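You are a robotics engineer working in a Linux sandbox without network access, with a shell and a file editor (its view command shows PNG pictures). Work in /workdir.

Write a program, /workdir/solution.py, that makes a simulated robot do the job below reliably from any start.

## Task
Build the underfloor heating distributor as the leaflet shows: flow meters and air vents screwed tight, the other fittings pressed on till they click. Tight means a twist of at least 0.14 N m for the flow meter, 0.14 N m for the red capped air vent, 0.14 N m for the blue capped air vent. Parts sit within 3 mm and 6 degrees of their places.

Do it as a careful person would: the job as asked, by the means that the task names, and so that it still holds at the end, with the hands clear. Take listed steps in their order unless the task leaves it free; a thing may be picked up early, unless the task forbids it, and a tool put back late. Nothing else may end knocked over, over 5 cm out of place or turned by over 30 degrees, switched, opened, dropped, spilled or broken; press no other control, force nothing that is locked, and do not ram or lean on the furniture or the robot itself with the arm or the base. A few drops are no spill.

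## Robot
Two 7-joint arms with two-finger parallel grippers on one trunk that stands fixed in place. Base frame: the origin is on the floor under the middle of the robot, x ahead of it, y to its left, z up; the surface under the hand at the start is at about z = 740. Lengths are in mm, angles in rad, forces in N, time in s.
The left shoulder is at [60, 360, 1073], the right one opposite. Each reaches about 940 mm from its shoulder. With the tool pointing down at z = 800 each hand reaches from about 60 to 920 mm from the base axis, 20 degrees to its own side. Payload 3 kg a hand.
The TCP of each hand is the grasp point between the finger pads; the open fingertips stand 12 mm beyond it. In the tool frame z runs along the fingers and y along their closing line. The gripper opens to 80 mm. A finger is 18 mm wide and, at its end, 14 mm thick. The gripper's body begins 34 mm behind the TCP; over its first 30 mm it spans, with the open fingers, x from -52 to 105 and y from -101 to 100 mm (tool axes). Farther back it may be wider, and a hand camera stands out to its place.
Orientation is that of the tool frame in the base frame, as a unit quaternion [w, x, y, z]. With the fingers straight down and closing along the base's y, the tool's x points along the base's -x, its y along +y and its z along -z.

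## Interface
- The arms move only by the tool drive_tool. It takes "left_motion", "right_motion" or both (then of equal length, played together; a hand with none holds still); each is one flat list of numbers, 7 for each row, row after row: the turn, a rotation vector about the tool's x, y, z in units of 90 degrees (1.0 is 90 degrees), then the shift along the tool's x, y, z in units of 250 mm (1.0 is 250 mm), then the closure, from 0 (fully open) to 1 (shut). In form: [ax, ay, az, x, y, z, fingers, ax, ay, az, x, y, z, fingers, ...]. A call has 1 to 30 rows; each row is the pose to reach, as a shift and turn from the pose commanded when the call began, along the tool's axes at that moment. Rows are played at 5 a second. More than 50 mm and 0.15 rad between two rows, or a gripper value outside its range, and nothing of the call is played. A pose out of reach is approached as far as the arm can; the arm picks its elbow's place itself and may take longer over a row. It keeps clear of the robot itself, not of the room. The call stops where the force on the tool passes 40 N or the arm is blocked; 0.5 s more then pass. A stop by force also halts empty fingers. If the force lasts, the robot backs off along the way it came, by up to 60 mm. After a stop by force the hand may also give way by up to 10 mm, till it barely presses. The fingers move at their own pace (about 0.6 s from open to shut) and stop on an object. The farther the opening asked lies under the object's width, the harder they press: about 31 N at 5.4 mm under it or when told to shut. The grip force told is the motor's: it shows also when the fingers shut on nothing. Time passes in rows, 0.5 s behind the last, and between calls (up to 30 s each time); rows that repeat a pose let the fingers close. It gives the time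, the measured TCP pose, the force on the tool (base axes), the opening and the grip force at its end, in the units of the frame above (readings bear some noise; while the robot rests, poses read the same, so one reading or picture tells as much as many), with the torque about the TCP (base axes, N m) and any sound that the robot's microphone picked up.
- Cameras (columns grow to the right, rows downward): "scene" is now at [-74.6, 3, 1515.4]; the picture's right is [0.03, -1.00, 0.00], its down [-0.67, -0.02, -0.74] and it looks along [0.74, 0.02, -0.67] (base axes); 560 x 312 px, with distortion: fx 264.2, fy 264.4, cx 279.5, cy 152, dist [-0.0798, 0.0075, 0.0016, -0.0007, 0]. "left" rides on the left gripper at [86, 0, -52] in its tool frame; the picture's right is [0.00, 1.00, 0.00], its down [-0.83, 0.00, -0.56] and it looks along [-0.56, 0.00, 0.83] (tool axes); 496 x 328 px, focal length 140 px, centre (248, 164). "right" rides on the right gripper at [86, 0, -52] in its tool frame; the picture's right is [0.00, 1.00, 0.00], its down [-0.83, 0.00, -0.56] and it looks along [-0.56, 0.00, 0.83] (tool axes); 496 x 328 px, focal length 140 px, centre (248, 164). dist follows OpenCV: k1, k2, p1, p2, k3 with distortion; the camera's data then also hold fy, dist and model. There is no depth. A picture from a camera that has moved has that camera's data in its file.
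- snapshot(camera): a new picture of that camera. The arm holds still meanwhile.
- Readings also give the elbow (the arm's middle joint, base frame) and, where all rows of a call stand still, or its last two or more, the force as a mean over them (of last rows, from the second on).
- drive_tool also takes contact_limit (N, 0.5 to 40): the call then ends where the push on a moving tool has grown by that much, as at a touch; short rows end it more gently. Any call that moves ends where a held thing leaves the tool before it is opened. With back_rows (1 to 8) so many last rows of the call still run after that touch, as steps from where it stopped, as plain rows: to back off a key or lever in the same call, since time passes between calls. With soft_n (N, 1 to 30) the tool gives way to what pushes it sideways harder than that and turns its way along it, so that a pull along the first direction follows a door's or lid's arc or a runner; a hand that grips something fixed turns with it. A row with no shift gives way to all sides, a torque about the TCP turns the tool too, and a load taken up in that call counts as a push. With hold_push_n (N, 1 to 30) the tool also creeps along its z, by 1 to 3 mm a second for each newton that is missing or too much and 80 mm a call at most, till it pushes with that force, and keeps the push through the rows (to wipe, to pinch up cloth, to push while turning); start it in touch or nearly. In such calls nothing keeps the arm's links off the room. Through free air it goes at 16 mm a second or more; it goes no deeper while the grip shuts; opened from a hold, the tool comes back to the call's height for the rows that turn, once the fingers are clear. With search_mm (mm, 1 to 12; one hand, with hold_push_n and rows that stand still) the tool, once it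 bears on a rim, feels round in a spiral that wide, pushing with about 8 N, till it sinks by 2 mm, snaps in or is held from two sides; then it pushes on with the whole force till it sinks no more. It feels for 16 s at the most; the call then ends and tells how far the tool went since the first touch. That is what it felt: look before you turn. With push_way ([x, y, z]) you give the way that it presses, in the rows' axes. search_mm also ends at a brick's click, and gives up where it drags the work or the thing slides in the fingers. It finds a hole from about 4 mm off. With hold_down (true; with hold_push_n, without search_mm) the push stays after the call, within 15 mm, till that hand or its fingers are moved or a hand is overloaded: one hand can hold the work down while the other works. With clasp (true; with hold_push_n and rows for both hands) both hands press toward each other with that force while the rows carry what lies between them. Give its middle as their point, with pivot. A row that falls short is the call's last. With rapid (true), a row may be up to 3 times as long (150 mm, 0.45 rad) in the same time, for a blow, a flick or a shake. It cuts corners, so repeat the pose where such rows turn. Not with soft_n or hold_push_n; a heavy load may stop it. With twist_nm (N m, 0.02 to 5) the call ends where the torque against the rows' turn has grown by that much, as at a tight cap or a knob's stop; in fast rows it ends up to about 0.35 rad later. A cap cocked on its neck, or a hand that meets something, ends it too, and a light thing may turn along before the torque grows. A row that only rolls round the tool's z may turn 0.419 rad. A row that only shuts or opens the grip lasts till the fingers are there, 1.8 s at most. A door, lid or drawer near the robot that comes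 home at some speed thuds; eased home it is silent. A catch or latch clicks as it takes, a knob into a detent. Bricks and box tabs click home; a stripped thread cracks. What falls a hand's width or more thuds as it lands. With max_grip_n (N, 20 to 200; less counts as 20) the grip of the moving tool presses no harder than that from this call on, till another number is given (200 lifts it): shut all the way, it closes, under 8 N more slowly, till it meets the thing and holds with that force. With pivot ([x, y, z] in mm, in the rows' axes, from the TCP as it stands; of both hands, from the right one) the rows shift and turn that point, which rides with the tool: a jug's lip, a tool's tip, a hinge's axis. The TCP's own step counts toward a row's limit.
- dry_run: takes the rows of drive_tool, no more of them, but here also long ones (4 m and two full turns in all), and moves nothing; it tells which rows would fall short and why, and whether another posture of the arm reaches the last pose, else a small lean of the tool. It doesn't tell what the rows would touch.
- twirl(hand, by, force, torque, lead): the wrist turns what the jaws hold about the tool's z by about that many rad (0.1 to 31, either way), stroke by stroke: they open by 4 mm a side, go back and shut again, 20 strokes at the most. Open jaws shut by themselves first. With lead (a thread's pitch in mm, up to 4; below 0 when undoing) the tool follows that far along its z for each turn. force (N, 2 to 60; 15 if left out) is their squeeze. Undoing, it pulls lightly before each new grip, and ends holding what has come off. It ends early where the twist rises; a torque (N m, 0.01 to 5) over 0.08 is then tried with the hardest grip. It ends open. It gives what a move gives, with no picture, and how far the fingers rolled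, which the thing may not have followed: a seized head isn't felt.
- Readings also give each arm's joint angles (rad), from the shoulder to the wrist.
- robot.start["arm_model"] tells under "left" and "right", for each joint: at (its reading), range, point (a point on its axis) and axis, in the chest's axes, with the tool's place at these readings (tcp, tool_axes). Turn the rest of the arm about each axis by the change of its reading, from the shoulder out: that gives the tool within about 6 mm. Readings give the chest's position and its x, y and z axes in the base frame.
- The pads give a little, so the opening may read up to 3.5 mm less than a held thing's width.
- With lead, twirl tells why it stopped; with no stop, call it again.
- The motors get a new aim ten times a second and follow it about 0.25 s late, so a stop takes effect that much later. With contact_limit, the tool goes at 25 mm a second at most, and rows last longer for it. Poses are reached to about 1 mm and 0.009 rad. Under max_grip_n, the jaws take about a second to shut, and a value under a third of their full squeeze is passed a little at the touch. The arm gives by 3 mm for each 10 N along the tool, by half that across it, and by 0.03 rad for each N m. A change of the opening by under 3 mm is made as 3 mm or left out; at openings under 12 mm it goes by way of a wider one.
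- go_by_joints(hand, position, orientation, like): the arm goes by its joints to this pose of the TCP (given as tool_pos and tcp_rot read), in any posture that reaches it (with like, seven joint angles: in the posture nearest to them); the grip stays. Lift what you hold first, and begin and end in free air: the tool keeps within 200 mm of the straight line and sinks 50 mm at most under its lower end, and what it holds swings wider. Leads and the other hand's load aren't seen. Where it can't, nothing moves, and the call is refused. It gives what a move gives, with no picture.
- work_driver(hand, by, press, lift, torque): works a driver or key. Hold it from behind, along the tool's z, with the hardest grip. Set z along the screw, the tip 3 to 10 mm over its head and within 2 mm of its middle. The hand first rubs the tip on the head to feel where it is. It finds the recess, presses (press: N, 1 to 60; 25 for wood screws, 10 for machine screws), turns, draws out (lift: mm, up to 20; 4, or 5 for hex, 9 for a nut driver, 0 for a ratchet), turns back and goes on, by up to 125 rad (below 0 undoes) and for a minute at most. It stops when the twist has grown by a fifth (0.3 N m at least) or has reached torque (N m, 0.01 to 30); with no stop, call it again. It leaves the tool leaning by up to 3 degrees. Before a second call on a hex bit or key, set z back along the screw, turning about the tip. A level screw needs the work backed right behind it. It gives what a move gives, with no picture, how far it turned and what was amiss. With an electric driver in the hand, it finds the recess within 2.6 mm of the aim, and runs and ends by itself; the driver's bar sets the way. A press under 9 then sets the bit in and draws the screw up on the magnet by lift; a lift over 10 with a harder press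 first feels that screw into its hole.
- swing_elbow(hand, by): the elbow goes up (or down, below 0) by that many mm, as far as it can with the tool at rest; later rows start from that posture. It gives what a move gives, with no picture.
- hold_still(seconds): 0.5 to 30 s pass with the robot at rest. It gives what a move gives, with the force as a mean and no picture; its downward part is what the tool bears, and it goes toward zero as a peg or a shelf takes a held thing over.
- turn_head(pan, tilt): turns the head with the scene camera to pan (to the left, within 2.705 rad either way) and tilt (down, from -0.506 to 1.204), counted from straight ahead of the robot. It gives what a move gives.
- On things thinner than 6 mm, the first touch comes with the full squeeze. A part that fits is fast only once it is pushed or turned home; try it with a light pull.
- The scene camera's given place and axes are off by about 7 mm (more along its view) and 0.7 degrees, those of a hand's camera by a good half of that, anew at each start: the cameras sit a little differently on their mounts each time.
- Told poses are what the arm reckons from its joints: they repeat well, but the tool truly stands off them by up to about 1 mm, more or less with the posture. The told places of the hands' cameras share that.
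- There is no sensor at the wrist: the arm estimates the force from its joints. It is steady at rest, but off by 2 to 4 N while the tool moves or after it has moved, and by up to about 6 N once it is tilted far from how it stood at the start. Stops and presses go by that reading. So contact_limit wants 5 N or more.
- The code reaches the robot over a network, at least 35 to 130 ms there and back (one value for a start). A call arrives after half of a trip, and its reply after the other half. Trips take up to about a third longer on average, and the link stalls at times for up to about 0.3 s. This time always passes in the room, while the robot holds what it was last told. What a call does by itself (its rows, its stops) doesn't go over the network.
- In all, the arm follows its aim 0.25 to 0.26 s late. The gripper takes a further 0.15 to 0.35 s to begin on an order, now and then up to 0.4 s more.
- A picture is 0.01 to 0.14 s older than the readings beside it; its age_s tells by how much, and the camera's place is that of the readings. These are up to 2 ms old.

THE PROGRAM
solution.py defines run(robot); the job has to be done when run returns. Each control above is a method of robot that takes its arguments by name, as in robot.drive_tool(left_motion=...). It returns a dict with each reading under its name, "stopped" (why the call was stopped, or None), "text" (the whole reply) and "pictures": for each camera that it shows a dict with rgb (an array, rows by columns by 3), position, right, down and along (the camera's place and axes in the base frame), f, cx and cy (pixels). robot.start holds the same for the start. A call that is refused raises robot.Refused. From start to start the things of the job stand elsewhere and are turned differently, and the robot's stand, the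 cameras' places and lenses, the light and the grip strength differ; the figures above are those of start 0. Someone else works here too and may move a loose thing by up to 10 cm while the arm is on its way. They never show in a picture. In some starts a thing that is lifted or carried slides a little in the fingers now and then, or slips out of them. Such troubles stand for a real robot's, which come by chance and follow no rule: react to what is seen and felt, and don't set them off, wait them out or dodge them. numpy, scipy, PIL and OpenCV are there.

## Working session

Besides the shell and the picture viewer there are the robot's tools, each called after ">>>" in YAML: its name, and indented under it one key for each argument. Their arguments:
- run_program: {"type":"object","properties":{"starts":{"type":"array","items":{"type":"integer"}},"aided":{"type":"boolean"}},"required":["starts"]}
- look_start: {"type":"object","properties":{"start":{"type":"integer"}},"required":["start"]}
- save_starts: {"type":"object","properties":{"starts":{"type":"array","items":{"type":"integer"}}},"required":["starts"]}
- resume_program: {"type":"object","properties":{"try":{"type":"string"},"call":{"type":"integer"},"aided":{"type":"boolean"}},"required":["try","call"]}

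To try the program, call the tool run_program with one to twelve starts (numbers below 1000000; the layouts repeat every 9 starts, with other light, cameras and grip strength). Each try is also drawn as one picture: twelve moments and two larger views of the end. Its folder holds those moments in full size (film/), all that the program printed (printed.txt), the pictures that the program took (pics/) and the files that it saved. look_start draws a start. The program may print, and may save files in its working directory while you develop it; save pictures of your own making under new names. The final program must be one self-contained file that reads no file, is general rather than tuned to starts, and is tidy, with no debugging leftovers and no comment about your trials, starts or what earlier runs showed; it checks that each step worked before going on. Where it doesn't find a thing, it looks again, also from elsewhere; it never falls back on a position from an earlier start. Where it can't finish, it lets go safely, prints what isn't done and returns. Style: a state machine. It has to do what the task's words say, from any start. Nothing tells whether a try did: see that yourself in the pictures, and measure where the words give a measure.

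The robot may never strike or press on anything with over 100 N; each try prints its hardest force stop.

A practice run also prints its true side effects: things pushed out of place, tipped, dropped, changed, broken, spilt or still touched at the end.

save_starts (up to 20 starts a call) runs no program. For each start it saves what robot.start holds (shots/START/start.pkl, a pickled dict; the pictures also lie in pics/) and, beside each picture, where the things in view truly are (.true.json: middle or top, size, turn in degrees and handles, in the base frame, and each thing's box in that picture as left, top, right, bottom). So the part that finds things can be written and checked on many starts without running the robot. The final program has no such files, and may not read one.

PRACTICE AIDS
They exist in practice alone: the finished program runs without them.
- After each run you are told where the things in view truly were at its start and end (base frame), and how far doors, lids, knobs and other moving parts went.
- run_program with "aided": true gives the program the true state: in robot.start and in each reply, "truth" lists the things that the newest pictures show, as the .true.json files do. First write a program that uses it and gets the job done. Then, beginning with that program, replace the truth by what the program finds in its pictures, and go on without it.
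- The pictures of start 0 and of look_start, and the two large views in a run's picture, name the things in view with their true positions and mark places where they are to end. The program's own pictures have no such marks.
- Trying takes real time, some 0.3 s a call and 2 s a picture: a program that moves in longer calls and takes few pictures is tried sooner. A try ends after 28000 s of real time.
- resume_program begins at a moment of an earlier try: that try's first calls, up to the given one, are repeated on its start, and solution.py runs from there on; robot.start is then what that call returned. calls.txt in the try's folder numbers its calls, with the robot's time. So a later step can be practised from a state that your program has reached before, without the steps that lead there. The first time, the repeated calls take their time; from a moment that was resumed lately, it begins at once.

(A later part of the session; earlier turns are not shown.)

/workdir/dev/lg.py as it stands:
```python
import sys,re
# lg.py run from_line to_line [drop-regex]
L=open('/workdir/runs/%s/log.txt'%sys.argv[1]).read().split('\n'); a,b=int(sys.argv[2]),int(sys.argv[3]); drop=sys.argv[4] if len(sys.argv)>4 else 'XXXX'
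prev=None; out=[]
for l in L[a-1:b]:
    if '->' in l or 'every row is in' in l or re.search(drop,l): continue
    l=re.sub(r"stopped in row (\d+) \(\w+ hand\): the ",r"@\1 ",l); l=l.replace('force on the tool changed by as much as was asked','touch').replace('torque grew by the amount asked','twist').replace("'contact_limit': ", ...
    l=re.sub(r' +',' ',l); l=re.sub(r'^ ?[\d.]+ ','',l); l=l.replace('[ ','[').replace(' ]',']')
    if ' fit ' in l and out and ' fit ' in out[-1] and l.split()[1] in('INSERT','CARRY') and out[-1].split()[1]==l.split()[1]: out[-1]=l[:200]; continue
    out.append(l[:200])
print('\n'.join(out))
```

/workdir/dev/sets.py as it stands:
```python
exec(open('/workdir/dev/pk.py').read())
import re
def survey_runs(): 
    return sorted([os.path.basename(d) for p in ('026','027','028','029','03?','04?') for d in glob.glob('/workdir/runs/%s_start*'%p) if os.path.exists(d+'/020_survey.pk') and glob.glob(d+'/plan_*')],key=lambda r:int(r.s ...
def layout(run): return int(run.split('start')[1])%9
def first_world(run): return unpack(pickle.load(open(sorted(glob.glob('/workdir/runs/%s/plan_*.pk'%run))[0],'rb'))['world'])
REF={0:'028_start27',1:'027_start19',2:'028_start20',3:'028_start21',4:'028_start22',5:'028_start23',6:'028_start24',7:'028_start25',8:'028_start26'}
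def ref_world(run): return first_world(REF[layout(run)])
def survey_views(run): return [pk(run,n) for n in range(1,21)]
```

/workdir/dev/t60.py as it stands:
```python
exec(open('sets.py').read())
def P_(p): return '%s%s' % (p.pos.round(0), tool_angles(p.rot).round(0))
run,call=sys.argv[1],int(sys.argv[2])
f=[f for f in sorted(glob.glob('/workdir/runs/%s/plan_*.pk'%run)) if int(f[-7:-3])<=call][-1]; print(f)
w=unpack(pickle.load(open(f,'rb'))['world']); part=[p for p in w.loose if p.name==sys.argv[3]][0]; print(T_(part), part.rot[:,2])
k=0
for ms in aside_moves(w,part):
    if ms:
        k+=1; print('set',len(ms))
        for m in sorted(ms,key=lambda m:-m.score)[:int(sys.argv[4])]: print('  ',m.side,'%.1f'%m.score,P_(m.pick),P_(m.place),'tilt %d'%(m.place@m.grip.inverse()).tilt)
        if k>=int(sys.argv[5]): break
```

>>> run_program:
  starts: [74,75,76,77,78,79,80,81,82]
  aided: true

```text
start 74: the program ran to its end; ended at 508 s after 214 calls; force stops 0; side effects: none; picture: runs/042_start74/film.png
truly, at the start (base frame, mm): red banded manifold bar middle [930.0, 258.0, 778.0], turned -90.0 degrees; blue banded manifold bar middle [930.0, -267.0, 778.0], turned -90.0 degrees; bar clamp middle [560.0, 254.0, 747.0], turned -105.0 degrees; bar clamp middle [564.0, 328.0, 747.0], turned -60.0 degrees; bar clamp middle [689.0, -292.0, 747.0], turned -74.0 degrees; bar clamp middle [631.0, -473.0, 747.0], turned -113.0 degrees; flow meter middle [835.0, 139.0, 769.0], turned -78.0 degrees; flow meter middle [849.0, 243.0, 769.0], turned -121.0 degrees; flow meter middle [848.0, 378.0, 769.0], turned -58.0 degrees; valve actuator middle [828.0, -186.0, 765.0], turned -123.0 degrees; valve actuator middle [738.0, -198.0, 765.0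], turned -87.0 degrees; valve actuator middle [858.0, -429.0, 765.0], turned -69.0 degrees; red capped air vent middle [755.0, 197.0, 764.0], turned -126.0 degrees; blue capped air vent middle [650.0, -234.0, 764.0], turned -88.0 degrees; red dial thermometer middle [801.0, 320.0, 751.0], turned -81.0 degrees; blue dial thermometer middle [795.0, -263.0, 751.0], turned -126.0 degrees
truly, at the end (base frame, mm): red banded manifold bar middle [887.0, 89.0, 767.0], turned -81.0 degrees; blue banded manifold bar middle [710.0, -2.0, 792.0], turned -90.0 degrees; bar clamp middle [560.0, 254.0, 747.0], turned -105.0 degrees; bar clamp middle [564.0, 328.0, 747.0], turned -60.0 degrees; bar clamp middle [689.0, -292.0, 747.0], turned -74.0 degrees; bar clamp middle [631.0, -473.0, 747.0], turned -113.0 degrees; flow meter middle [584.0, 123.0, 769.0], turned -60.0 degrees; flow meter middle [583.0, 35.0, 769.0], turned -118.0 degrees; flow meter middle [848.0, 378.0, 769.0], turned -58.0 degrees; valve actuator middle [583.0, -146.0, 765.0], turned -132.0 degrees; valve actuator middle [738.0, -198.0, 765.0], turned -87.0 degrees; valve actuator middle [790.0, -435.0, 765.0], turned -89.0 degrees; red capped air vent middle [755.0, 197.0, 764.0], turned -126.0 degrees; blue capped air vent middle [650.0, -234.0, 764.0], turned -88.0 degrees; red dial thermometer middle [801.0, 320.0, 751.0], turned -81.0 degrees; blue dial thermometer middle [795.0, -263.0, 751.0], turned -126.0 degrees
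drop blue bar 2 21
CARRY: harness drop
drop red bar 13 19
CARRY: harness drop
Giving up: no way to take the red bar to its place.
Not fitted: red bar, clamp, clamp, clamp, clamp, flow meter, flow meter, flow meter, actuator, actuator, actuator, blue vent, red vent, red thermometer, blue thermometer, red wheel, blue wheel.
robot 508 s, real 565 s, 214 calls, 70 pictures

start 75: the program ran to its end; ended at 581 s after 252 calls; force stops 0; side effects: none; picture: runs/042_start75/film.png
truly, at the start (base frame, mm): red banded manifold bar middle [930.0, 358.0, 778.0], turned -90.0 degrees; blue banded manifold bar middle [930.0, -167.0, 778.0], turned -90.0 degrees; bar clamp middle [603.0, 346.0, 747.0], turned -96.0 degrees; bar clamp middle [620.0, 509.0, 747.0], turned -128.0 degrees; bar clamp middle [670.0, -271.0, 747.0], turned -117.0 degrees; bar clamp middle [586.0, -233.0, 747.0], turned -111.0 degrees; flow meter middle [779.0, 283.0, 769.0], turned -128.0 degrees; flow meter middle [859.0, 424.0, 769.0], turned -93.0 degrees; flow meter middle [857.0, 493.0, 769.0], turned -92.0 degrees; valve actuator middle [824.0, -140.0, 765.0], turned -105.0 degrees; valve actuator middle [764.0, -112.0, 765.0], turned -85.0 degrees; valve actuator middle [833.0, -207.0, 765.0], turned -116.0 degrees; red capped air vent middle [822.0, 215.0, 764.0], turned -112.0 degrees; blue capped air vent middle [692.0, -182.0, 764.0], turned -65.0 degrees; red dial thermometer middle [700.0, 392.0, 751.0], turned -84.0 degrees; blue dial thermometer middle [758.0, -223.0, 751.0], turned -123.0 degrees
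truly, at the end (base frame, mm): red banded manifold bar middle [891.0, 285.0, 787.0], turned -42.0 degrees; blue banded manifold bar middle [710.0, 98.0, 792.0], turned -90.0 degrees; bar clamp middle [603.0, 346.0, 747.0], turned -96.0 degrees; bar clamp middle [620.0, 509.0, 747.0], turned -128.0 degrees; bar clamp middle [670.0, -271.0, 747.0], turned -117.0 degrees; bar clamp middle [586.0, -233.0, 747.0], turned -111.0 degrees; flow meter middle [582.0, 253.0, 769.0], turned -133.0 degrees; flow meter middle [859.0, 424.0, 769.0], turned -93.0 degrees; flow meter middle [857.0, 493.0, 769.0], turned -92.0 degrees; valve actuator middle [584.0, -46.0, 765.0], turned -103.0 degrees; valve actuator middle [764.0, -112.0, 765.0], turned -85.0 degrees; valve actuator middle [584.0, -136.0, 765.0], turned -117.0 degrees; red capped air vent middle [583.0, 163.0, 764.0], turned -95.0 degrees; blue capped air vent middle [692.0, -182.0, 764.0], turned -65.0 degrees; red dial thermometer middle [700.0, 392.0, 751.0], turned -84.0 degrees; blue dial thermometer middle [751.0, -223.0, 751.0], turned -131.0 degrees
drop blue bar 6 21
CARRY: harness drop
drop red bar 10 18
CARRY: harness drop
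Giving up: the red bar is nowhere to be seen.
Not fitted: red bar, clamp, clamp, clamp, clamp, flow meter, flow meter, flow meter, actuator, actuator, actuator, blue vent, red vent, red thermometer, blue thermometer, red wheel, blue wheel.
robot 581 s, real 739 s, 252 calls, 88 pictures

start 76: the program ran to its end; ended at 667 s after 313 calls; force stops 1, the hardest at 40 N; side effects: none; picture: runs/042_start76/film.png
truly, at the start (base frame, mm): red banded manifold bar middle [930.0, 258.0, 778.0], turned -90.0 degrees; blue banded manifold bar middle [930.0, -267.0, 778.0], turned -90.0 degrees; bar clamp middle [693.0, 241.0, 747.0], turned -122.0 degrees; bar clamp middle [655.0, 434.0, 747.0], turned -52.0 degrees; bar clamp middle [579.0, -348.0, 747.0], turned -97.0 degrees; bar clamp middle [748.0, -493.0, 747.0], turned -92.0 degrees; flow meter middle [774.0, 130.0, 769.0], turned -94.0 degrees; flow meter middle [799.0, 226.0, 769.0], turned -103.0 degrees; flow meter middle [836.0, 350.0, 769.0], turned -71.0 degrees; valve actuator middle [775.0, -258.0, 765.0], turned -103.0 degrees; valve actuator middle [839.0, -257.0, 765.0], turned -92.0 degrees; valve actuator middle [860.0, -363.0, 765.0], turned -75.0 degrees; red capped air vent middle [718.0, 168.0, 764.0], turned -60.0 degrees; blue capped air vent middle [753.0, -177.0, 764.0], turned -114.0 degrees; red dial thermometer middle [705.0, 305.0, 751.0], turned -86.0 degrees; blue dial thermometer middle [698.0, -322.0, 751.0], turned -120.0 degrees
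truly, at the end (base frame, mm): red banded manifold bar middle [806.0, -1.0, 820.0], turned -90.0 degrees; blue banded manifold bar middle [710.0, -2.0, 792.0], turned -90.0 degrees; bar clamp middle [693.0, 241.0, 747.0], turned -122.0 degrees; bar clamp middle [655.0, 434.0, 747.0], turned -52.0 degrees; bar clamp middle [579.0, -348.0, 747.0], turned -97.0 degrees; bar clamp middle [748.0, -493.0, 747.0], turned -92.0 degrees; flow meter middle [582.0, 36.0, 769.0], turned -102.0 degrees; flow meter middle [799.0, 226.0, 769.0], turned -103.0 degrees; flow meter middle [789.0, 360.0, 769.0], turned -87.0 degrees; valve actuator middle [775.0, -258.0, 765.0], turned -103.0 degrees; valve actuator middle [583.0, -86.0, 765.0], turned -95.0 degrees; valve actuator middle [714.0, -387.0, 765.0], turned -97.0 degrees; red capped air vent middle [584.0, 125.0, 764.0], turned -64.0 degrees; blue capped air vent middle [591.0, -171.0, 764.0], turned -133.0 degrees; red dial thermometer middle [705.0, 305.0, 751.0], turned -86.0 degrees; blue dial thermometer middle [698.0, -322.0, 751.0], turned -120.0 degrees
drop blue bar 4 22
CARRY: harness drop
CARRY: the blue bar slipped out of the fingers
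CARRY: the blue bar slipped out of the fingers
drop red bar 2 19
CARRY: harness drop
HARNESS END 26
Not fitted: clamp, clamp, clamp, clamp, flow meter, flow meter, flow meter, actuator, actuator, actuator, blue vent, red vent, red thermometer, blue thermometer, red wheel, blue wheel.
robot 667 s, real 692 s, 313 calls, 105 pictures

start 77: the program ran to its end; ended at 451 s after 222 calls; force stops 0; side effects: none; picture: runs/042_start77/film.png
truly, at the start (base frame, mm): red banded manifold bar middle [930.0, 258.0, 778.0], turned -90.0 degrees; blue banded manifold bar middle [930.0, -267.0, 778.0], turned -90.0 degrees; bar clamp middle [742.0, 324.0, 747.0], turned -109.0 degrees; bar clamp middle [566.0, 419.0, 747.0], turned -61.0 degrees; bar clamp middle [783.0, -399.0, 747.0], turned -89.0 degrees; bar clamp middle [701.0, -395.0, 747.0], turned -80.0 degrees; flow meter middle [790.0, 252.0, 769.0], turned -107.0 degrees; flow meter middle [730.0, 264.0, 769.0], turned -115.0 degrees; flow meter middle [844.0, 387.0, 769.0], turned -98.0 degrees; valve actuator middle [825.0, -209.0, 765.0], turned -83.0 degrees; valve actuator middle [855.0, -295.0, 765.0], turned -77.0 degrees; valve actuator middle [848.0, -357.0, 765.0], turned -98.0 degrees; red capped air vent middle [770.0, 170.0, 764.0], turned -123.0 degrees; blue capped air vent middle [702.0, -276.0, 764.0], turned -104.0 degrees; red dial thermometer middle [824.0, 323.0, 751.0], turned -114.0 degrees; blue dial thermometer middle [639.0, -331.0, 751.0], turned -110.0 degrees
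truly, at the end (base frame, mm): red banded manifold bar middle [930.0, 258.0, 778.0], turned -90.0 degrees; blue banded manifold bar middle [863.0, -291.0, 764.0], turned -90.0 degrees; bar clamp middle [742.0, 324.0, 747.0], turned -109.0 degrees; bar clamp middle [566.0, 419.0, 747.0], turned -61.0 degrees; bar clamp middle [582.0, -414.0, 747.0], turned -90.0 degrees; bar clamp middle [701.0, -395.0, 747.0], turned -80.0 degrees; flow meter middle [790.0, 252.0, 769.0], turned -107.0 degrees; flow meter middle [730.0, 264.0, 769.0], turned -115.0 degrees; flow meter middle [844.0, 387.0, 769.0], turned -98.0 degrees; valve actuator middle [822.0, -210.0, 765.0], turned -81.0 degrees; valve actuator middle [583.0, -235.0, 765.0], turned -86.0 degrees; valve actuator middle [544.0, -325.0, 765.0], turned -86.0 degrees; red capped air vent middle [584.0, 125.0, 764.0], turned -123.0 degrees; blue capped air vent middle [702.0, -276.0, 764.0], turned -104.0 degrees; red dial thermometer middle [824.0, 323.0, 751.0], turned -114.0 degrees; blue dial thermometer middle [639.0, -331.0, 751.0], turned -110.0 degrees
drop blue bar 2 21
CARRY: harness drop
PICK: the red wheel has been moved
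Giving up: no way to take the blue bar to its place.
Not fitted: blue bar, red bar, clamp, clamp, clamp, clamp, flow meter, flow meter, flow meter, actuator, actuator, actuator, blue vent, red vent, red thermometer, blue thermometer, red wheel, blue wheel.
robot 451 s, real 585 s, 222 calls, 76 pictures

start 78: the program ran to its end; ended at 603 s after 289 calls; force stops 0; side effects: none; picture: runs/042_start78/film.png
truly, at the start (base frame, mm): red banded manifold bar middle [930.0, 258.0, 778.0], turned -90.0 degrees; blue banded manifold bar middle [930.0, -267.0, 778.0], turned -90.0 degrees; bar clamp middle [764.0, 291.0, 747.0], turned -62.0 degrees; bar clamp middle [582.0, 432.0, 747.0], turned -127.0 degrees; bar clamp middle [580.0, -295.0, 747.0], turned -69.0 degrees; bar clamp middle [578.0, -406.0, 747.0], turned -124.0 degrees; flow meter middle [767.0, 219.0, 769.0], turned -110.0 degrees; flow meter middle [858.0, 240.0, 769.0], turned -117.0 degrees; flow meter middle [834.0, 345.0, 769.0], turned -95.0 degrees; valve actuator middle [845.0, -200.0, 765.0], turned -102.0 degrees; valve actuator middle [851.0, -265.0, 765.0], turned -65.0 degrees; valve actuator middle [845.0, -428.0, 765.0], turned -97.0 degrees; red capped air vent middle [638.0, 108.0, 764.0], turned -112.0 degrees; blue capped air vent middle [686.0, -231.0, 764.0], turned -82.0 degrees; red dial thermometer middle [683.0, 310.0, 751.0], turned -118.0 degrees; blue dial thermometer middle [801.0, -346.0, 751.0], turned -85.0 degrees
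truly, at the end (base frame, mm): red banded manifold bar middle [806.0, -2.0, 820.0], turned -90.0 degrees; blue banded manifold bar middle [710.0, -2.0, 792.0], turned -90.0 degrees; bar clamp middle [764.0, 291.0, 747.0], turned -62.0 degrees; bar clamp middle [582.0, 432.0, 747.0], turned -127.0 degrees; bar clamp middle [580.0, -295.0, 747.0], turned -69.0 degrees; bar clamp middle [578.0, -406.0, 747.0], turned -124.0 degrees; flow meter middle [767.0, 219.0, 769.0], turned -110.0 degrees; flow meter middle [582.0, 185.0, 769.0], turned -116.0 degrees; flow meter middle [502.0, 365.0, 769.0], turned -126.0 degrees; valve actuator middle [752.0, -196.0, 765.0], turned -102.0 degrees; valve actuator middle [582.0, -206.0, 765.0], turned -63.0 degrees; valve actuator middle [804.0, -434.0, 765.0], turned -87.0 degrees; red capped air vent middle [638.0, 108.0, 764.0], turned -112.0 degrees; blue capped air vent middle [686.0, -231.0, 764.0], turned -82.0 degrees; red dial thermometer middle [683.0, 310.0, 751.0], turned -118.0 degrees; blue dial thermometer middle [798.0, -346.0, 751.0], turned -83.0 degrees
drop blue bar 6 21
CARRY: harness drop
drop red bar 10 19
CARRY: harness drop
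HARNESS END 22
Not fitted: clamp, clamp, clamp, clamp, flow meter, flow meter, flow meter, actuator, actuator, actuator, blue vent, red vent, red thermometer, blue thermometer, red wheel, blue wheel.
robot 603 s, real 656 s, 289 calls, 100 pictures

start 79: the program ran to its end; ended at 635 s after 306 calls; force stops 1, the hardest at 40 N; side effects: none; picture: runs/042_start79/film.png
truly, at the start (base frame, mm): red banded manifold bar middle [930.0, 259.0, 778.0], turned -90.0 degrees; blue banded manifold bar middle [930.0, -266.0, 778.0], turned -90.0 degrees; bar clamp middle [678.0, 255.0, 747.0], turned -105.0 degrees; bar clamp middle [560.0, 316.0, 747.0], turned -100.0 degrees; bar clamp middle [664.0, -356.0, 747.0], turned -87.0 degrees; bar clamp middle [692.0, -463.0, 747.0], turned -107.0 degrees; flow meter middle [785.0, 198.0, 769.0], turned -87.0 degrees; flow meter middle [839.0, 266.0, 769.0], turned -88.0 degrees; flow meter middle [837.0, 430.0, 769.0], turned -113.0 degrees; valve actuator middle [832.0, -166.0, 765.0], turned -94.0 degrees; valve actuator middle [732.0, -239.0, 765.0], turned -126.0 degrees; valve actuator middle [844.0, -259.0, 765.0], turned -117.0 degrees; red capped air vent middle [726.0, 188.0, 764.0], turned -121.0 degrees; blue capped air vent middle [662.0, -228.0, 764.0], turned -115.0 degrees; red dial thermometer middle [781.0, 317.0, 751.0], turned -105.0 degrees; blue dial thermometer middle [777.0, -330.0, 751.0], turned -106.0 degrees
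truly, at the end (base frame, mm): red banded manifold bar middle [806.0, -2.0, 820.0], turned -90.0 degrees; blue banded manifold bar middle [710.0, -1.0, 792.0], turned -90.0 degrees; bar clamp middle [678.0, 255.0, 747.0], turned -105.0 degrees; bar clamp middle [560.0, 316.0, 747.0], turned -100.0 degrees; bar clamp middle [664.0, -356.0, 747.0], turned -87.0 degrees; bar clamp middle [692.0, -463.0, 747.0], turned -107.0 degrees; flow meter middle [785.0, 198.0, 769.0], turned -87.0 degrees; flow meter middle [582.0, 216.0, 769.0], turned -82.0 degrees; flow meter middle [837.0, 430.0, 769.0], turned -113.0 degrees; valve actuator middle [584.0, -144.0, 765.0], turned -104.0 degrees; valve actuator middle [732.0, -239.0, 765.0], turned -126.0 degrees; valve actuator middle [584.0, -264.0, 765.0], turned -116.0 degrees; red capped air vent middle [583.0, 126.0, 764.0], turned -121.0 degrees; blue capped air vent middle [662.0, -228.0, 764.0], turned -115.0 degrees; red dial thermometer middle [781.0, 317.0, 751.0], turned -105.0 degrees; blue dial thermometer middle [583.0, -416.0, 751.0], turned -90.0 degrees
drop blue bar 5 21
CARRY: harness drop
CARRY: the blue bar slipped out of the fingers
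CARRY: the blue thermometer slipped out of the fingers
drop red bar 2 19
CARRY: harness drop
HARNESS END 24
Not fitted: clamp, clamp, clamp, clamp, flow meter, flow meter, flow meter, actuator, actuator, actuator, blue vent, red vent, red thermometer, blue thermometer, red wheel, blue wheel.
robot 634 s, real 623 s, 306 calls, 100 pictures

start 80: the program ran to its end; ended at 656 s after 339 calls; force stops 0; side effects: none; picture: runs/042_start80/film.png
truly, at the start (base frame, mm): red banded manifold bar middle [930.0, 258.0, 778.0], turned -90.0 degrees; blue banded manifold bar middle [930.0, -267.0, 778.0], turned -90.0 degrees; bar clamp middle [569.0, 224.0, 747.0], turned -102.0 degrees; bar clamp middle [818.0, 460.0, 747.0], turned -93.0 degrees; bar clamp middle [568.0, -323.0, 747.0], turned -70.0 degrees; bar clamp middle [653.0, -423.0, 747.0], turned -96.0 degrees; flow meter middle [818.0, 161.0, 769.0], turned -94.0 degrees; flow meter middle [835.0, 232.0, 769.0], turned -86.0 degrees; flow meter middle [847.0, 401.0, 769.0], turned -98.0 degrees; valve actuator middle [787.0, -183.0, 765.0], turned -91.0 degrees; valve actuator middle [815.0, -255.0, 765.0], turned -72.0 degrees; valve actuator middle [837.0, -432.0, 765.0], turned -69.0 degrees; red capped air vent middle [734.0, 199.0, 764.0], turned -97.0 degrees; blue capped air vent middle [693.0, -244.0, 764.0], turned -90.0 degrees; red dial thermometer middle [854.0, 288.0, 751.0], turned -61.0 degrees; blue dial thermometer middle [772.0, -330.0, 751.0], turned -102.0 degrees
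truly, at the end (base frame, mm): red banded manifold bar middle [930.0, 258.0, 778.0], turned -90.0 degrees; blue banded manifold bar middle [502.0, 65.0, 760.0], turned -90.0 degrees; bar clamp middle [569.0, 224.0, 747.0], turned -102.0 degrees; bar clamp middle [818.0, 460.0, 747.0], turned -93.0 degrees; bar clamp middle [568.0, -323.0, 747.0], turned -70.0 degrees; bar clamp middle [653.0, -423.0, 747.0], turned -96.0 degrees; flow meter middle [582.0, 126.0, 769.0], turned -95.0 degrees; flow meter middle [835.0, 232.0, 769.0], turned -86.0 degrees; flow meter middle [847.0, 401.0, 769.0], turned -98.0 degrees; valve actuator middle [583.0, -144.0, 765.0], turned -96.0 degrees; valve actuator middle [583.0, -235.0, 765.0], turned -72.0 degrees; valve actuator middle [833.0, -429.0, 765.0], turned -69.0 degrees; red capped air vent middle [734.0, 199.0, 764.0], turned -97.0 degrees; blue capped air vent middle [693.0, -244.0, 764.0], turned -90.0 degrees; red dial thermometer middle [854.0, 288.0, 751.0], turned -61.0 degrees; blue dial thermometer middle [772.0, -330.0, 751.0], turned -102.0 degrees
drop blue bar 3 21
CARRY: harness drop
Giving up: too many tries have failed.
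Not fitted: blue bar, red bar, clamp, clamp, clamp, clamp, flow meter, flow meter, flow meter, actuator, actuator, actuator, blue vent, red vent, red thermometer, blue thermometer, red wheel, blue wheel.
robot 656 s, real 668 s, 339 calls, 110 pictures

start 81: the program ran to its end; ended at 1382 s after 612 calls; force stops 0; side effects: none; picture: runs/042_start81/film.png
truly, at the start (base frame, mm): red banded manifold bar middle [930.0, 258.0, 778.0], turned -90.0 degrees; blue banded manifold bar middle [930.0, -267.0, 778.0], turned -90.0 degrees; bar clamp middle [566.0, 288.0, 747.0], turned -123.0 degrees; bar clamp middle [606.0, 342.0, 747.0], turned -94.0 degrees; bar clamp middle [598.0, -376.0, 747.0], turned -52.0 degrees; bar clamp middle [744.0, -388.0, 747.0], turned -95.0 degrees; flow meter middle [729.0, 214.0, 769.0], turned -76.0 degrees; flow meter middle [835.0, 234.0, 769.0], turned -120.0 degrees; flow meter middle [856.0, 337.0, 769.0], turned -126.0 degrees; valve actuator middle [847.0, -238.0, 765.0], turned -81.0 degrees; valve actuator middle [746.0, -205.0, 765.0], turned -112.0 degrees; valve actuator middle [857.0, -348.0, 765.0], turned -60.0 degrees; red capped air vent middle [764.0, 160.0, 764.0], turned -65.0 degrees; blue capped air vent middle [833.0, -167.0, 764.0], turned -117.0 degrees; red dial thermometer middle [730.0, 291.0, 751.0], turned -97.0 degrees; blue dial thermometer middle [734.0, -290.0, 751.0], turned -63.0 degrees
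truly, at the end (base frame, mm): red banded manifold bar middle [806.0, -2.0, 820.0], turned -90.0 degrees; blue banded manifold bar middle [710.0, -2.0, 792.0], turned -90.0 degrees; bar clamp middle [710.0, 63.0, 820.0], turned -90.0 degrees; bar clamp middle [806.0, 63.0, 848.0], turned -90.0 degrees; bar clamp middle [710.0, -113.0, 820.0], turned -90.0 degrees; bar clamp middle [806.0, -113.0, 848.0], turned -90.0 degrees; flow meter middle [806.0, -26.0, 870.0], turned -116.0 degrees; flow meter middle [806.0, -74.0, 870.0], turned -117.0 degrees; flow meter middle [806.0, 22.0, 870.0], turned -61.0 degrees; valve actuator middle [583.0, -266.0, 765.0], turned -83.0 degrees; valve actuator middle [746.0, -205.0, 765.0], turned -112.0 degrees; valve actuator middle [958.0, -270.0, 763.0], turned -14.0 degrees; red capped air vent middle [584.0, 124.0, 764.0], turned -68.0 degrees; blue capped air vent middle [583.0, -175.0, 764.0], turned -131.0 degrees; red dial thermometer middle [730.0, 291.0, 751.0], turned -97.0 degrees; blue dial thermometer middle [734.0, -290.0, 751.0], turned -63.0 degrees
drop blue bar 9 21
CARRY: harness drop
drop red bar 5 19
CARRY: harness drop
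CARRY: the flow meter slipped out of the fingers
HARNESS END 34
Not fitted: actuator, actuator, actuator, blue vent, red vent, red thermometer, blue thermometer, red wheel, blue wheel.
robot 1382 s, real 1353 s, 612 calls, 170 pictures

start 82: the program ran to its end; ended at 554 s after 262 calls; force stops 0; side effects: none; picture: runs/042_start82/film.png
truly, at the start (base frame, mm): red banded manifold bar middle [930.0, 258.0, 778.0], turned -90.0 degrees; blue banded manifold bar middle [930.0, -267.0, 778.0], turned -90.0 degrees; bar clamp middle [681.0, 322.0, 747.0], turned -118.0 degrees; bar clamp middle [687.0, 383.0, 747.0], turned -119.0 degrees; bar clamp middle [598.0, -257.0, 747.0], turned -86.0 degrees; bar clamp middle [596.0, -377.0, 747.0], turned -115.0 degrees; flow meter middle [724.0, 259.0, 769.0], turned -112.0 degrees; flow meter middle [860.0, 299.0, 769.0], turned -88.0 degrees; flow meter middle [841.0, 362.0, 769.0], turned -109.0 degrees; valve actuator middle [754.0, -202.0, 765.0], turned -108.0 degrees; valve actuator middle [839.0, -314.0, 765.0], turned -112.0 degrees; valve actuator middle [843.0, -381.0, 765.0], turned -66.0 degrees; red capped air vent middle [841.0, 179.0, 764.0], turned -54.0 degrees; blue capped air vent middle [676.0, -242.0, 764.0], turned -112.0 degrees; red dial thermometer middle [759.0, 330.0, 751.0], turned -90.0 degrees; blue dial thermometer middle [664.0, -300.0, 751.0], turned -83.0 degrees
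truly, at the end (base frame, mm): red banded manifold bar middle [806.0, -2.0, 820.0], turned -90.0 degrees; blue banded manifold bar middle [710.0, -1.0, 792.0], turned -90.0 degrees; bar clamp middle [681.0, 322.0, 747.0], turned -118.0 degrees; bar clamp middle [687.0, 383.0, 747.0], turned -119.0 degrees; bar clamp middle [598.0, -257.0, 747.0], turned -86.0 degrees; bar clamp middle [596.0, -377.0, 747.0], turned -115.0 degrees; flow meter middle [724.0, 259.0, 769.0], turned -112.0 degrees; flow meter middle [583.0, 245.0, 769.0], turned -91.0 degrees; flow meter middle [841.0, 362.0, 769.0], turned -109.0 degrees; valve actuator middle [754.0, -202.0, 765.0], turned -108.0 degrees; valve actuator middle [583.0, -145.0, 765.0], turned -112.0 degrees; valve actuator middle [785.0, -411.0, 765.0], turned -61.0 degrees; red capped air vent middle [583.0, 125.0, 764.0], turned -47.0 degrees; blue capped air vent middle [676.0, -242.0, 764.0], turned -112.0 degrees; red dial thermometer middle [759.0, 330.0, 751.0], turned -90.0 degrees; blue dial thermometer middle [664.0, -300.0, 751.0], turned -83.0 degrees
drop blue bar 2 21
CARRY: harness drop
CARRY: the blue bar slipped out of the fingers
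drop red bar 18 19
CARRY: harness drop
HARNESS END 18
Not fitted: clamp, clamp, clamp, clamp, flow meter, flow meter, flow meter, actuator, actuator, actuator, blue vent, red vent, red thermometer, blue thermometer, red wheel, blue wheel.
robot 554 s, real 603 s, 262 calls, 86 pictures
```

```bash
cd /workdir/dev; grep -E "MOVE|TROUBLE|DROP" ../runs/042_start80/log.txt | cut -c1-210 | sed 's/joints.*//' ; echo; grep -E "MOVE|TROUBLE|DROP" ../runs/042_start77/log.txt | cut -c1-210 | sed 's/joints.*//'
```

```text
   73.5 c43 PLAN     MOVE right actuator [ 787.2 -183.   739.7] tilt 0.0 yaw -144.1 pick [ 787.2 -183.   775.2][65.9 -0.   0. ] place [ 583.3 -145.   775.2][60. -0.  0.] ASIDE score 9.8 
  119.6 c55 PLAN     MOVE left flow meter [819.8 160.4 739.7] tilt 0.0 yaw -162.7 pick [819.1 161.1 781.1][-42.7  15.    0. ] place [582.7 125.6 781.1][-45.  15.   0.] ASIDE score 9.4 
  142.9 c67 PLAN     MOVE right actuator [ 814.4 -255.4  739.7] tilt 0.0 yaw -164.6 pick [ 814.1 -255.6  775.2][30.4  5.  -0. ] place [ 583.  -235.2  775.2][30.  5.  0.] ASIDE score 9.8 
  161.5 c78 PLAN     MOVE right blue bar [ 931.3 -291.1  765.7] tilt 0.0 yaw -0.2 pick [ 928.6 -265.9  781.3][-82.  -13.8  31. ] place [710.3  -1.  799.1][-90. -16.   0.] slot score -3.2 
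  186.2 c91 CARRY    DROP at row 3 of 21
  186.2 c91 CARRY    TROUBLE
  200.7 c100 PLAN     MOVE right red wheel [ 842.6 -332.7  739.7] tilt 0.0 yaw -139.0 pick [ 826.4 -340.1  755.3][-4. 15. -0.] place [567.7 -63.5 755.3][ 0. 15. -0.] ASIDE score 2.4 
  234.2 c116 PLAN     MOVE right blue bar [ 887.8 -315.6  762.3] tilt 90.0 yaw -88.6 pick [ 840.3 -292.9  766.6][ 1.1 10.   2. ] place [468.1  65.7 763.1][ 0. 10. -0.] ASIDE score 17.5 
  277.4 c136 PLAN     MOVE left blue bar [513.6  40.7 759.8] tilt 90.0 yaw 89.4 pick [468.9  65.1 763.3][-0.6 -0.  -0.1] place [470.   65.7 763.2][ 0. -0. -0.] ASIDE score 18.0 
  312.1 c155 PLAN     MOVE left blue bar [515.3  41.7 760.1] tilt 90.0 yaw 90.4 pick [470.1  65.4 763.5][ 0.4  0.  -0.3] place [470.   65.7 763.2][ 0. -0. -0.] ASIDE score 18.0 
  347.5 c174 PLAN     MOVE left blue bar [515.2  42.  759.7] tilt 90.0 yaw 90.1 pick [470.1  66.  763.2][ 0.1  0.  -0. ] place [470.   65.7 763.2][ 0. -0. -0.] ASIDE score 18.0 
  381.6 c193 PLAN     MOVE left blue bar [514.6  41.7 759.8] tilt 90.0 yaw 90.6 pick [469.4  65.3 763.3][ 0.6  0.  -0.1] place [470.   65.7 763.2][ 0. -0. -0.] ASIDE score 18.0 
  415.6 c212 PLAN     MOVE left blue bar [514.6  41.3 759.9] tilt 90.0 yaw 90.3 pick [469.4  65.  763.3][ 0.3 -0.  -0.1] place [470.   65.7 763.2][ 0. -0. -0.] ASIDE score 18.0 
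  449.6 c231 PLAN     MOVE left blue bar [514.9  41.4 759.9] tilt 90.0 yaw 90.2 pick [469.8  65.2 763.3][ 0.2 -0.  -0.2] place [470.   65.7 763.2][ 0. -0. -0.] ASIDE score 18.0 
  484.9 c250 PLAN     MOVE left blue bar [515.5  41.  760. ] tilt 90.0 yaw 89.9 pick [470.5  65.1 763.4][-0.1 -0.  -0.2] place [470.   65.7 763.2][ 0. -0. -0.] ASIDE score 18.0 
  519.8 c269 PLAN     MOVE left blue bar [515.5  41.6 760. ] tilt 90.0 yaw 90.5 pick [470.2  65.2 763.4][ 0.5  0.  -0.2] place [470.   65.7 763.2][ 0. -0. -0.] ASIDE score 18.0 
  554.8 c288 PLAN     MOVE left blue bar [514.8  41.5 760. ] tilt 90.0 yaw 90.2 pick [469.7  65.4 763.4][ 0.2  0.  -0.2] place [470.   65.7 763.2][ 0. -0. -0.] ASIDE score 18.0 
  589.9 c307 PLAN     MOVE left blue bar [515.4  41.4 759.8] tilt 90.0 yaw 90.6 pick [470.2  64.9 763.3][ 0.6 -0.  -0.1] place [470.   65.7 763.2][ 0. -0. -0.] ASIDE score 18.0 
  625.6 c326 PLAN     MOVE left blue bar [513.8  41.5 760.1] tilt 90.0 yaw 90.1 pick [468.8  65.4 763.5][ 0.1 -0.  -0.3] place [470.   65.7 763.2][ 0. -0. -0.] ASIDE score 18.0 

  105.8 c44 PLAN     MOVE left red vent [769.7 171.2 739.8] tilt 0.0 yaw 60.4 pick [769.7 171.2 770.3][-44.6  -0.    0. ] place [583.1 125.5 770.3][-45.  -0.   0.] ASIDE score 9.9 
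  129.3 c56 PLAN     MOVE right actuator [ 854.8 -295.6  739.8] tilt 0.0 yaw -171.0 pick [ 853.9 -296.3  775.1][39. 20.  0.] place [ 582.  -235.1  775.1][30. 20.  0.] ASIDE score 9.2 
  149.4 c67 PLAN     MOVE right blue bar [ 929.3 -290.2  765.8] tilt 0.0 yaw 0.1 pick [ 926.5 -265.1  781.4][-82.2 -14.1  28.9] place [710.1  -0.5 799.2][-90. -16.   0.] slot score -2.8 
  173.3 c80 CARRY    DROP at row 2 of 21
  173.3 c80 CARRY    TROUBLE
  187.7 c90 PLAN     MOVE right blue bar [ 867.2 -316.9  762.5] tilt 90.0 yaw -92.0 pick [ 822.  -291.4  766.9][-2.1  5.   2.1] place [ 499.5 -174.2  803.8][165. -85.   0.] ASIDE score 5.0 
  205.8 c101 PLAN     MOVE right red wheel [ 852.7 -419.7  739.8] tilt 0.0 yaw -105.2 pick [ 852.7 -418.8  762.2][ 89.8 -15.   -0. ] place [ 583.5 -143.7  762.2][ 60. -15.  -0.] ASIDE score 4.0 
  217.4 c105 PICK     TROUBLE
  227.4 c113 PLAN     MOVE right clamp [ 782.9 -398.9  739.8] tilt 0.0 yaw 1.1 pick [ 782.6 -398.9  758.3][1.1 5.  0. ] place [ 582.7 -414.5  758.3][0. 5. 0.] ASIDE score 7.6 
  246.3 c124 PLAN     MOVE right actuator [ 724.3 -329.5  739.8] tilt 0.0 yaw 173.8 pick [ 724.3 -329.5  775.3][-36.2  -0.    0. ] place [ 543.  -324.5  775.3][-30.  -0.   0.] ASIDE score 9.9 
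  263.9 c135 PLAN     MOVE right red wheel [ 812.9 -441.1  747.6] tilt 47.0 yaw -34.6 pick [ 795.9 -436.   762.2][-14.1   6.5  -3.9] place [ 577.5 -131.9  767.7][-30. -15.   0.] ASIDE score 19.5 
  297.2 c153 PLAN     MOVE right red wheel [ 602.1 -134.3  759.8] tilt 90.0 yaw -44.3 pick [ 586.3 -150.4  767.5][45.7 25.  -0. ] place [ 581.5 -138.6  764.6][105. -57.   0.] ASIDE score 8.6 
  358.3 c183 PLAN     MOVE right blue bar [ 874.4 -314.8  762.5] tilt 90.0 yaw -89.4 pick [ 828.1 -291.4  766.9][0.4 5.  2.1] place [ 499.5 -174.2  803.8][165. -85.   0.] ASIDE score 4.9 
  396.5 c200 PLAN     MOVE right blue bar [ 874.3 -315.2  762.4] tilt 90.0 yaw -89.6 pick [ 828.2 -291.6  766.8][0.2 5.  2. ] place [ 499.5 -174.2  803.8][165. -85.   0.] ASIDE score 4.9 
  435.3 c217 PLAN     MOVE right blue bar [ 874.1 -315.1  762.3] tilt 90.0 yaw -89.7 pick [ 827.  -291.5  766.6][-0. 10.  2.] place [ 499.6 -174.3  804.7][165. -80.   0.] ASIDE score 4.9 
```

```bash
cd /workdir/dev; python3 lg.py 042_start80 100 137 "look|fit " | cut -c1-330; python3 t60.py 042_start80 136 "blue bar" 4 8
```

```text
c73 CARRY drive r 14 [583.4 -234.3 786.6] [29.9 4.8 0.1] o 38.5 F [-1.8, 0.2, 0.5] Tz 0.12 
c74 LAY drive r 8 {cl8.0} [582.6 -235.2 775.1] [29.9 5.2 0.] o 38.5 F [-1.8, -1.0, 4.3] Tz 0.14 
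c75 LAY drive r 2 [582.5 -235.2 775.1] [29.9 5.2 -0.1] o 53.3 F [-0.8, -0.6, 0.2] Tz 0.13 
c76 LAY drive r 5 [582.4 -235.5 822.6] [29.9 5.2 -0.1] o 53.3 F [1.3, 0.7, 0.9] Tz 0.1 
c78 PLAN MOVE right blue bar [931.3 -291.1 765.7] tilt 0.0 yaw -0.2 pick [928.6 -265.9 781.3][-82. -13.8 31.] place [710.3 -1. 799.1][-90. -16. 0.] slot score -3.2 joints [-0.003, 0.396, 0.211, 2.321,
c79 AIM drive r 22 [666.3 -0.6 824.9] [-90.1 -15.8 0.2] o 60.3 F [-0.1, -0.6, 0.8] Tz 0.16 
c81 AIM drive r 5 [709.9 -1.7 825.9] [-90.2 -15.9 -0.3] o 60.3 F [1.0, -0.4, -0.6] Tz -0.01 
c83 PICK drive r 13 [894.3 -269.6 843.4] [-88.2 -3.5 29.9] o 60.3 F [0.5, -1.5, -1.1] Tz 0.18 
c85 PICK drive r 8 {cl8.0} [927.4 -263.7 781.9] [-87.7 -3.5 29.8] o 60.3 F [1.4, 0.7, 1.0] Tz -0.02 
c87 PICK drive r 2 {g200} [927.5 -263.2 783.7] [-87.8 -3.4 30.2] o 43.3 F [0.7, -2.0, 1.4] Tz 0.21 
c88 PICK drive r 6 [927.4 -264.1 785.2] [-82.5 -12.6 30.9] o 31.8 F [-4.3, 1.9, 5.8] Tz -0.61 
c89 PICK drive r 1 [924.3 -264.5 786.1] [-81.5 -13.1 30.8] o 31.8 F [3.7, 1.3, 3.6] Tz 0.32 
c89 PICK hold [-28.4 0. 7.5] planned [-28.3 -5.4 7.4]
c90 CARRY drive r 8 [857.7 -253.3 902.3] [-83. -15.8 27.] o 50.0 F [1.4, -2.7, -0.3] Tz 0.33 
c91 CARRY drive r 2 [857.5 -252.6 902.1] [-83. -15.9 26.9] o 0.0 F [1.2, -1.4, 0.3] Tz 0.16 
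c91 CARRY DROP at row 3 of 21
c91 CARRY TROUBLE
c92 RECOVER drive r 2 [857.5 -252.6 902.1] [-83. -15.9 26.9] o 45.9 F [1.2, -1.5, 0.2] Tz 0.15 
c93 RECOVER drive r 4 [857.5 -252.6 902.1] [-83. -15.9 26.9] o 45.9 F [1.2, -1.3, 0.2] Tz 0.14 
/workdir/runs/042_start80/plan_0135.pk
blue bar [513.6  40.7 759.8] tilt 90.0 yaw 89.4 [-1.    0.01 -0.  ]
set 16
   left 18.0 [469.  65. 763.][-1. -0. -0.] [470.  66. 763.][ 0. -0. -0.] tilt 89
   right 18.0 [469.  65. 763.][-1. -0. -0.] [470.  66. 763.][ 0. -0. -0.] tilt 89
   left 17.8 [468.  65. 763.][-1.  5. -0.] [469.  66. 763.][ 0.  5. -0.] tilt 89
   left 17.8 [527.  65. 763.][-1. -0. -0.] [528.  66. 763.][ 0. -0. -0.] tilt 89
set 22
   left 18.0 [469.  65. 763.][-1. -0. -0.] [470.  66. 763.][ 0. -0. -0.] tilt 89
   right 18.0 [469.  65. 763.][-1. -0. -0.] [470.  66. 763.][ 0. -0. -0.] tilt 89
   left 17.8 [468.  65. 763.][-1.  5. -0.] [469.  66. 763.][ 0.  5. -0.] tilt 89
   left 17.8 [527.  65. 763.][-1. -0. -0.] [528.  66. 763.][ 0. -0. -0.] tilt 89
```

```bash
cd /workdir/dev; python3 lg.py 042_start77 88 104 "xxxx" | cut -c1-260;  python3 lg.py 042_start77 183 201 "xxxx" | cut -c1-260
```

```text
c67 PLAN MOVE right blue bar [929.3 -290.2 765.8] tilt 0.0 yaw 0.1 pick [926.5 -265.1 781.4][-82.2 -14.1 28.9] place [710.1 -0.5 799.2][-90. -16. 0.] slot score -2.8 joints [0.115, 0.394, 0.199, 2.41,
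c68 AIM drive r 22 [665.6 -0.4 826.2] [-90. -15.8 0.3] o 60.1 F [1.0, -1.1, 0.6] Tz 0.17 
c69 AIM look 27 blue banded ma [930.0, -267.0] z748.0 tilt 0 yaw -90.0
c70 AIM drive r 5 [710.3 -1.4 825.] [-90.2 -16.3 -0.2] o 60.1 F [0.6, -0.9, 1.2] Tz -0.1 
c71 AIM look 28 blue banded ma [930.0, -267.0] z748.0 tilt 0 yaw -90.0
c71 AIM fit board [757.5 -25.5 739.8] tilt 0.0 yaw -0.0 moved [-0.5 -0.9 0.] n 463 share 0.71 2
c72 PICK drive r 13 [894.2 -268.8 845.2] [-88.1 -3.4 28.2] o 63.1 F [-0.3, 0.8, 0.9] Tz -0.05 
c73 PICK look 29 blue banded ma [930.0, -267.0] z748.0 tilt 0 yaw -90.0
c73 PICK fit blue bar [929.2 -290.2 765.8] tilt 0.0 yaw 0.1 moved [-0.1 0. 0.] n 362 share 0.54 1
c74 PICK drive r 8 {cl8.0} [926.5 -264. 780.8] [-88.1 -3.8 28.] o 63.1 F [0.4, 0.9, 0.8] Tz -0.12 
c75 PICK look 30 blue banded ma [930.0, -267.0] z748.0 tilt 0 yaw -90.0
c75 PICK fit blue bar [929. -289.9 765.8] tilt 0.0 yaw -0.4 moved [-0.2 0.3 0.] n 199 share 0.35 1
c76 PICK drive r 2 {g200} [926.5 -263.7 782.5] [-87.9 -3.1 27.9] o 42.9 F [-0.3, 0.2, 1.7] Tz 0.06 
c77 PICK drive r 6 [926.6 -263.8 784.2] [-82.9 -13.1 28.9] o 31.9 F [-1.2, -0.7, 7.4] Tz -0.49 
c112 FIND fit blue vent [701.9 -276.3 739.8] tilt 0.0 yaw -169.8 moved [0.3 0.5 0.] n 70 share 0.83 1
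c112 FIND fit clamp [700.9 -394.5 739.8] tilt 0.0 yaw 10.7 moved [-0.4 -0.1 0.] n 62 share 0.56 1
c112 FIND fit blue bar [867.7 -316.8 761.9] tilt 90.2 yaw -99.0 moved [0.4 -0.2 -0.6] n 1060 share 0.53 2
c112 FIND fit blue bar [867.3 -317. 762.4] tilt 90.0 yaw -92.3 moved [-0.5 -0.1 0.] n 1059 share 0.54 2
c112 FIND fit actuator [724.8 -329.3 739.8] tilt 0.0 yaw 173.8 moved [0.8 0.5 0.] n 101 share 0.95 1
c112 FIND fit red wheel [807.2 -450.8 739.8] tilt 0.0 yaw 13.1 moved [-0.3 0.8 0.] n 261 share 0.50 3
c112 FIND fit red wheel [827.8 -437.5 739.8] tilt 0.0 yaw -122.5 moved [-2.9 -5.5 0.] n 158 share 0.12 3
c112 FIND fit red wheel [840. -464.8 739.8] tilt 0.0 yaw 118.5 moved [4.2 -1.2 0.] n 119 share 0.06 3
c112 FIND fit red wheel [812. -440.7 747.6] tilt 47.0 yaw -29.2 moved [-0.8 -1.2 0.] n 261 share 0.79 3
c113 PLAN MOVE right clamp [782.9 -398.9 739.8] tilt 0.0 yaw 1.1 pick [782.6 -398.9 758.3][1.1 5. 0.] place [582.7 -414.5 758.3][0. 5. 0.] ASIDE score 7.6 joints [0.311, 0.698, -0.304, 1.501, 0.232, 0
c114 PICK drive r 12 [782.6 -399.1 824.4] [1. 5.3 0.3] o 33.9 F [0.2, 0.6, 0.6] Tz 0.1 
c115 PICK look 44 bar clamp [783.0, -399.0] z740.0 tilt 0 yaw -89.0
c115 PICK fit clamp [783.4 -398.4 739.8] tilt 0.0 yaw 1.3 moved [0.5 0.5 0.] n 62 share 0.61 1
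c116 PICK drive r 8 {cl8.0} [783.5 -398.4 758.] [0.9 4.8 -0.2] o 33.9 F [1.4, 0.4, 2.1] Tz -0.09 
c117 PICK look 45 bar clamp [783.0, -399.0] z740.0 tilt 0 yaw -89.0
c117 PICK fit clamp [782.9 -398.2 739.8] tilt 0.0 yaw 1.9 moved [-0.5 0.2 0.] n 62 share 0.42 1
```

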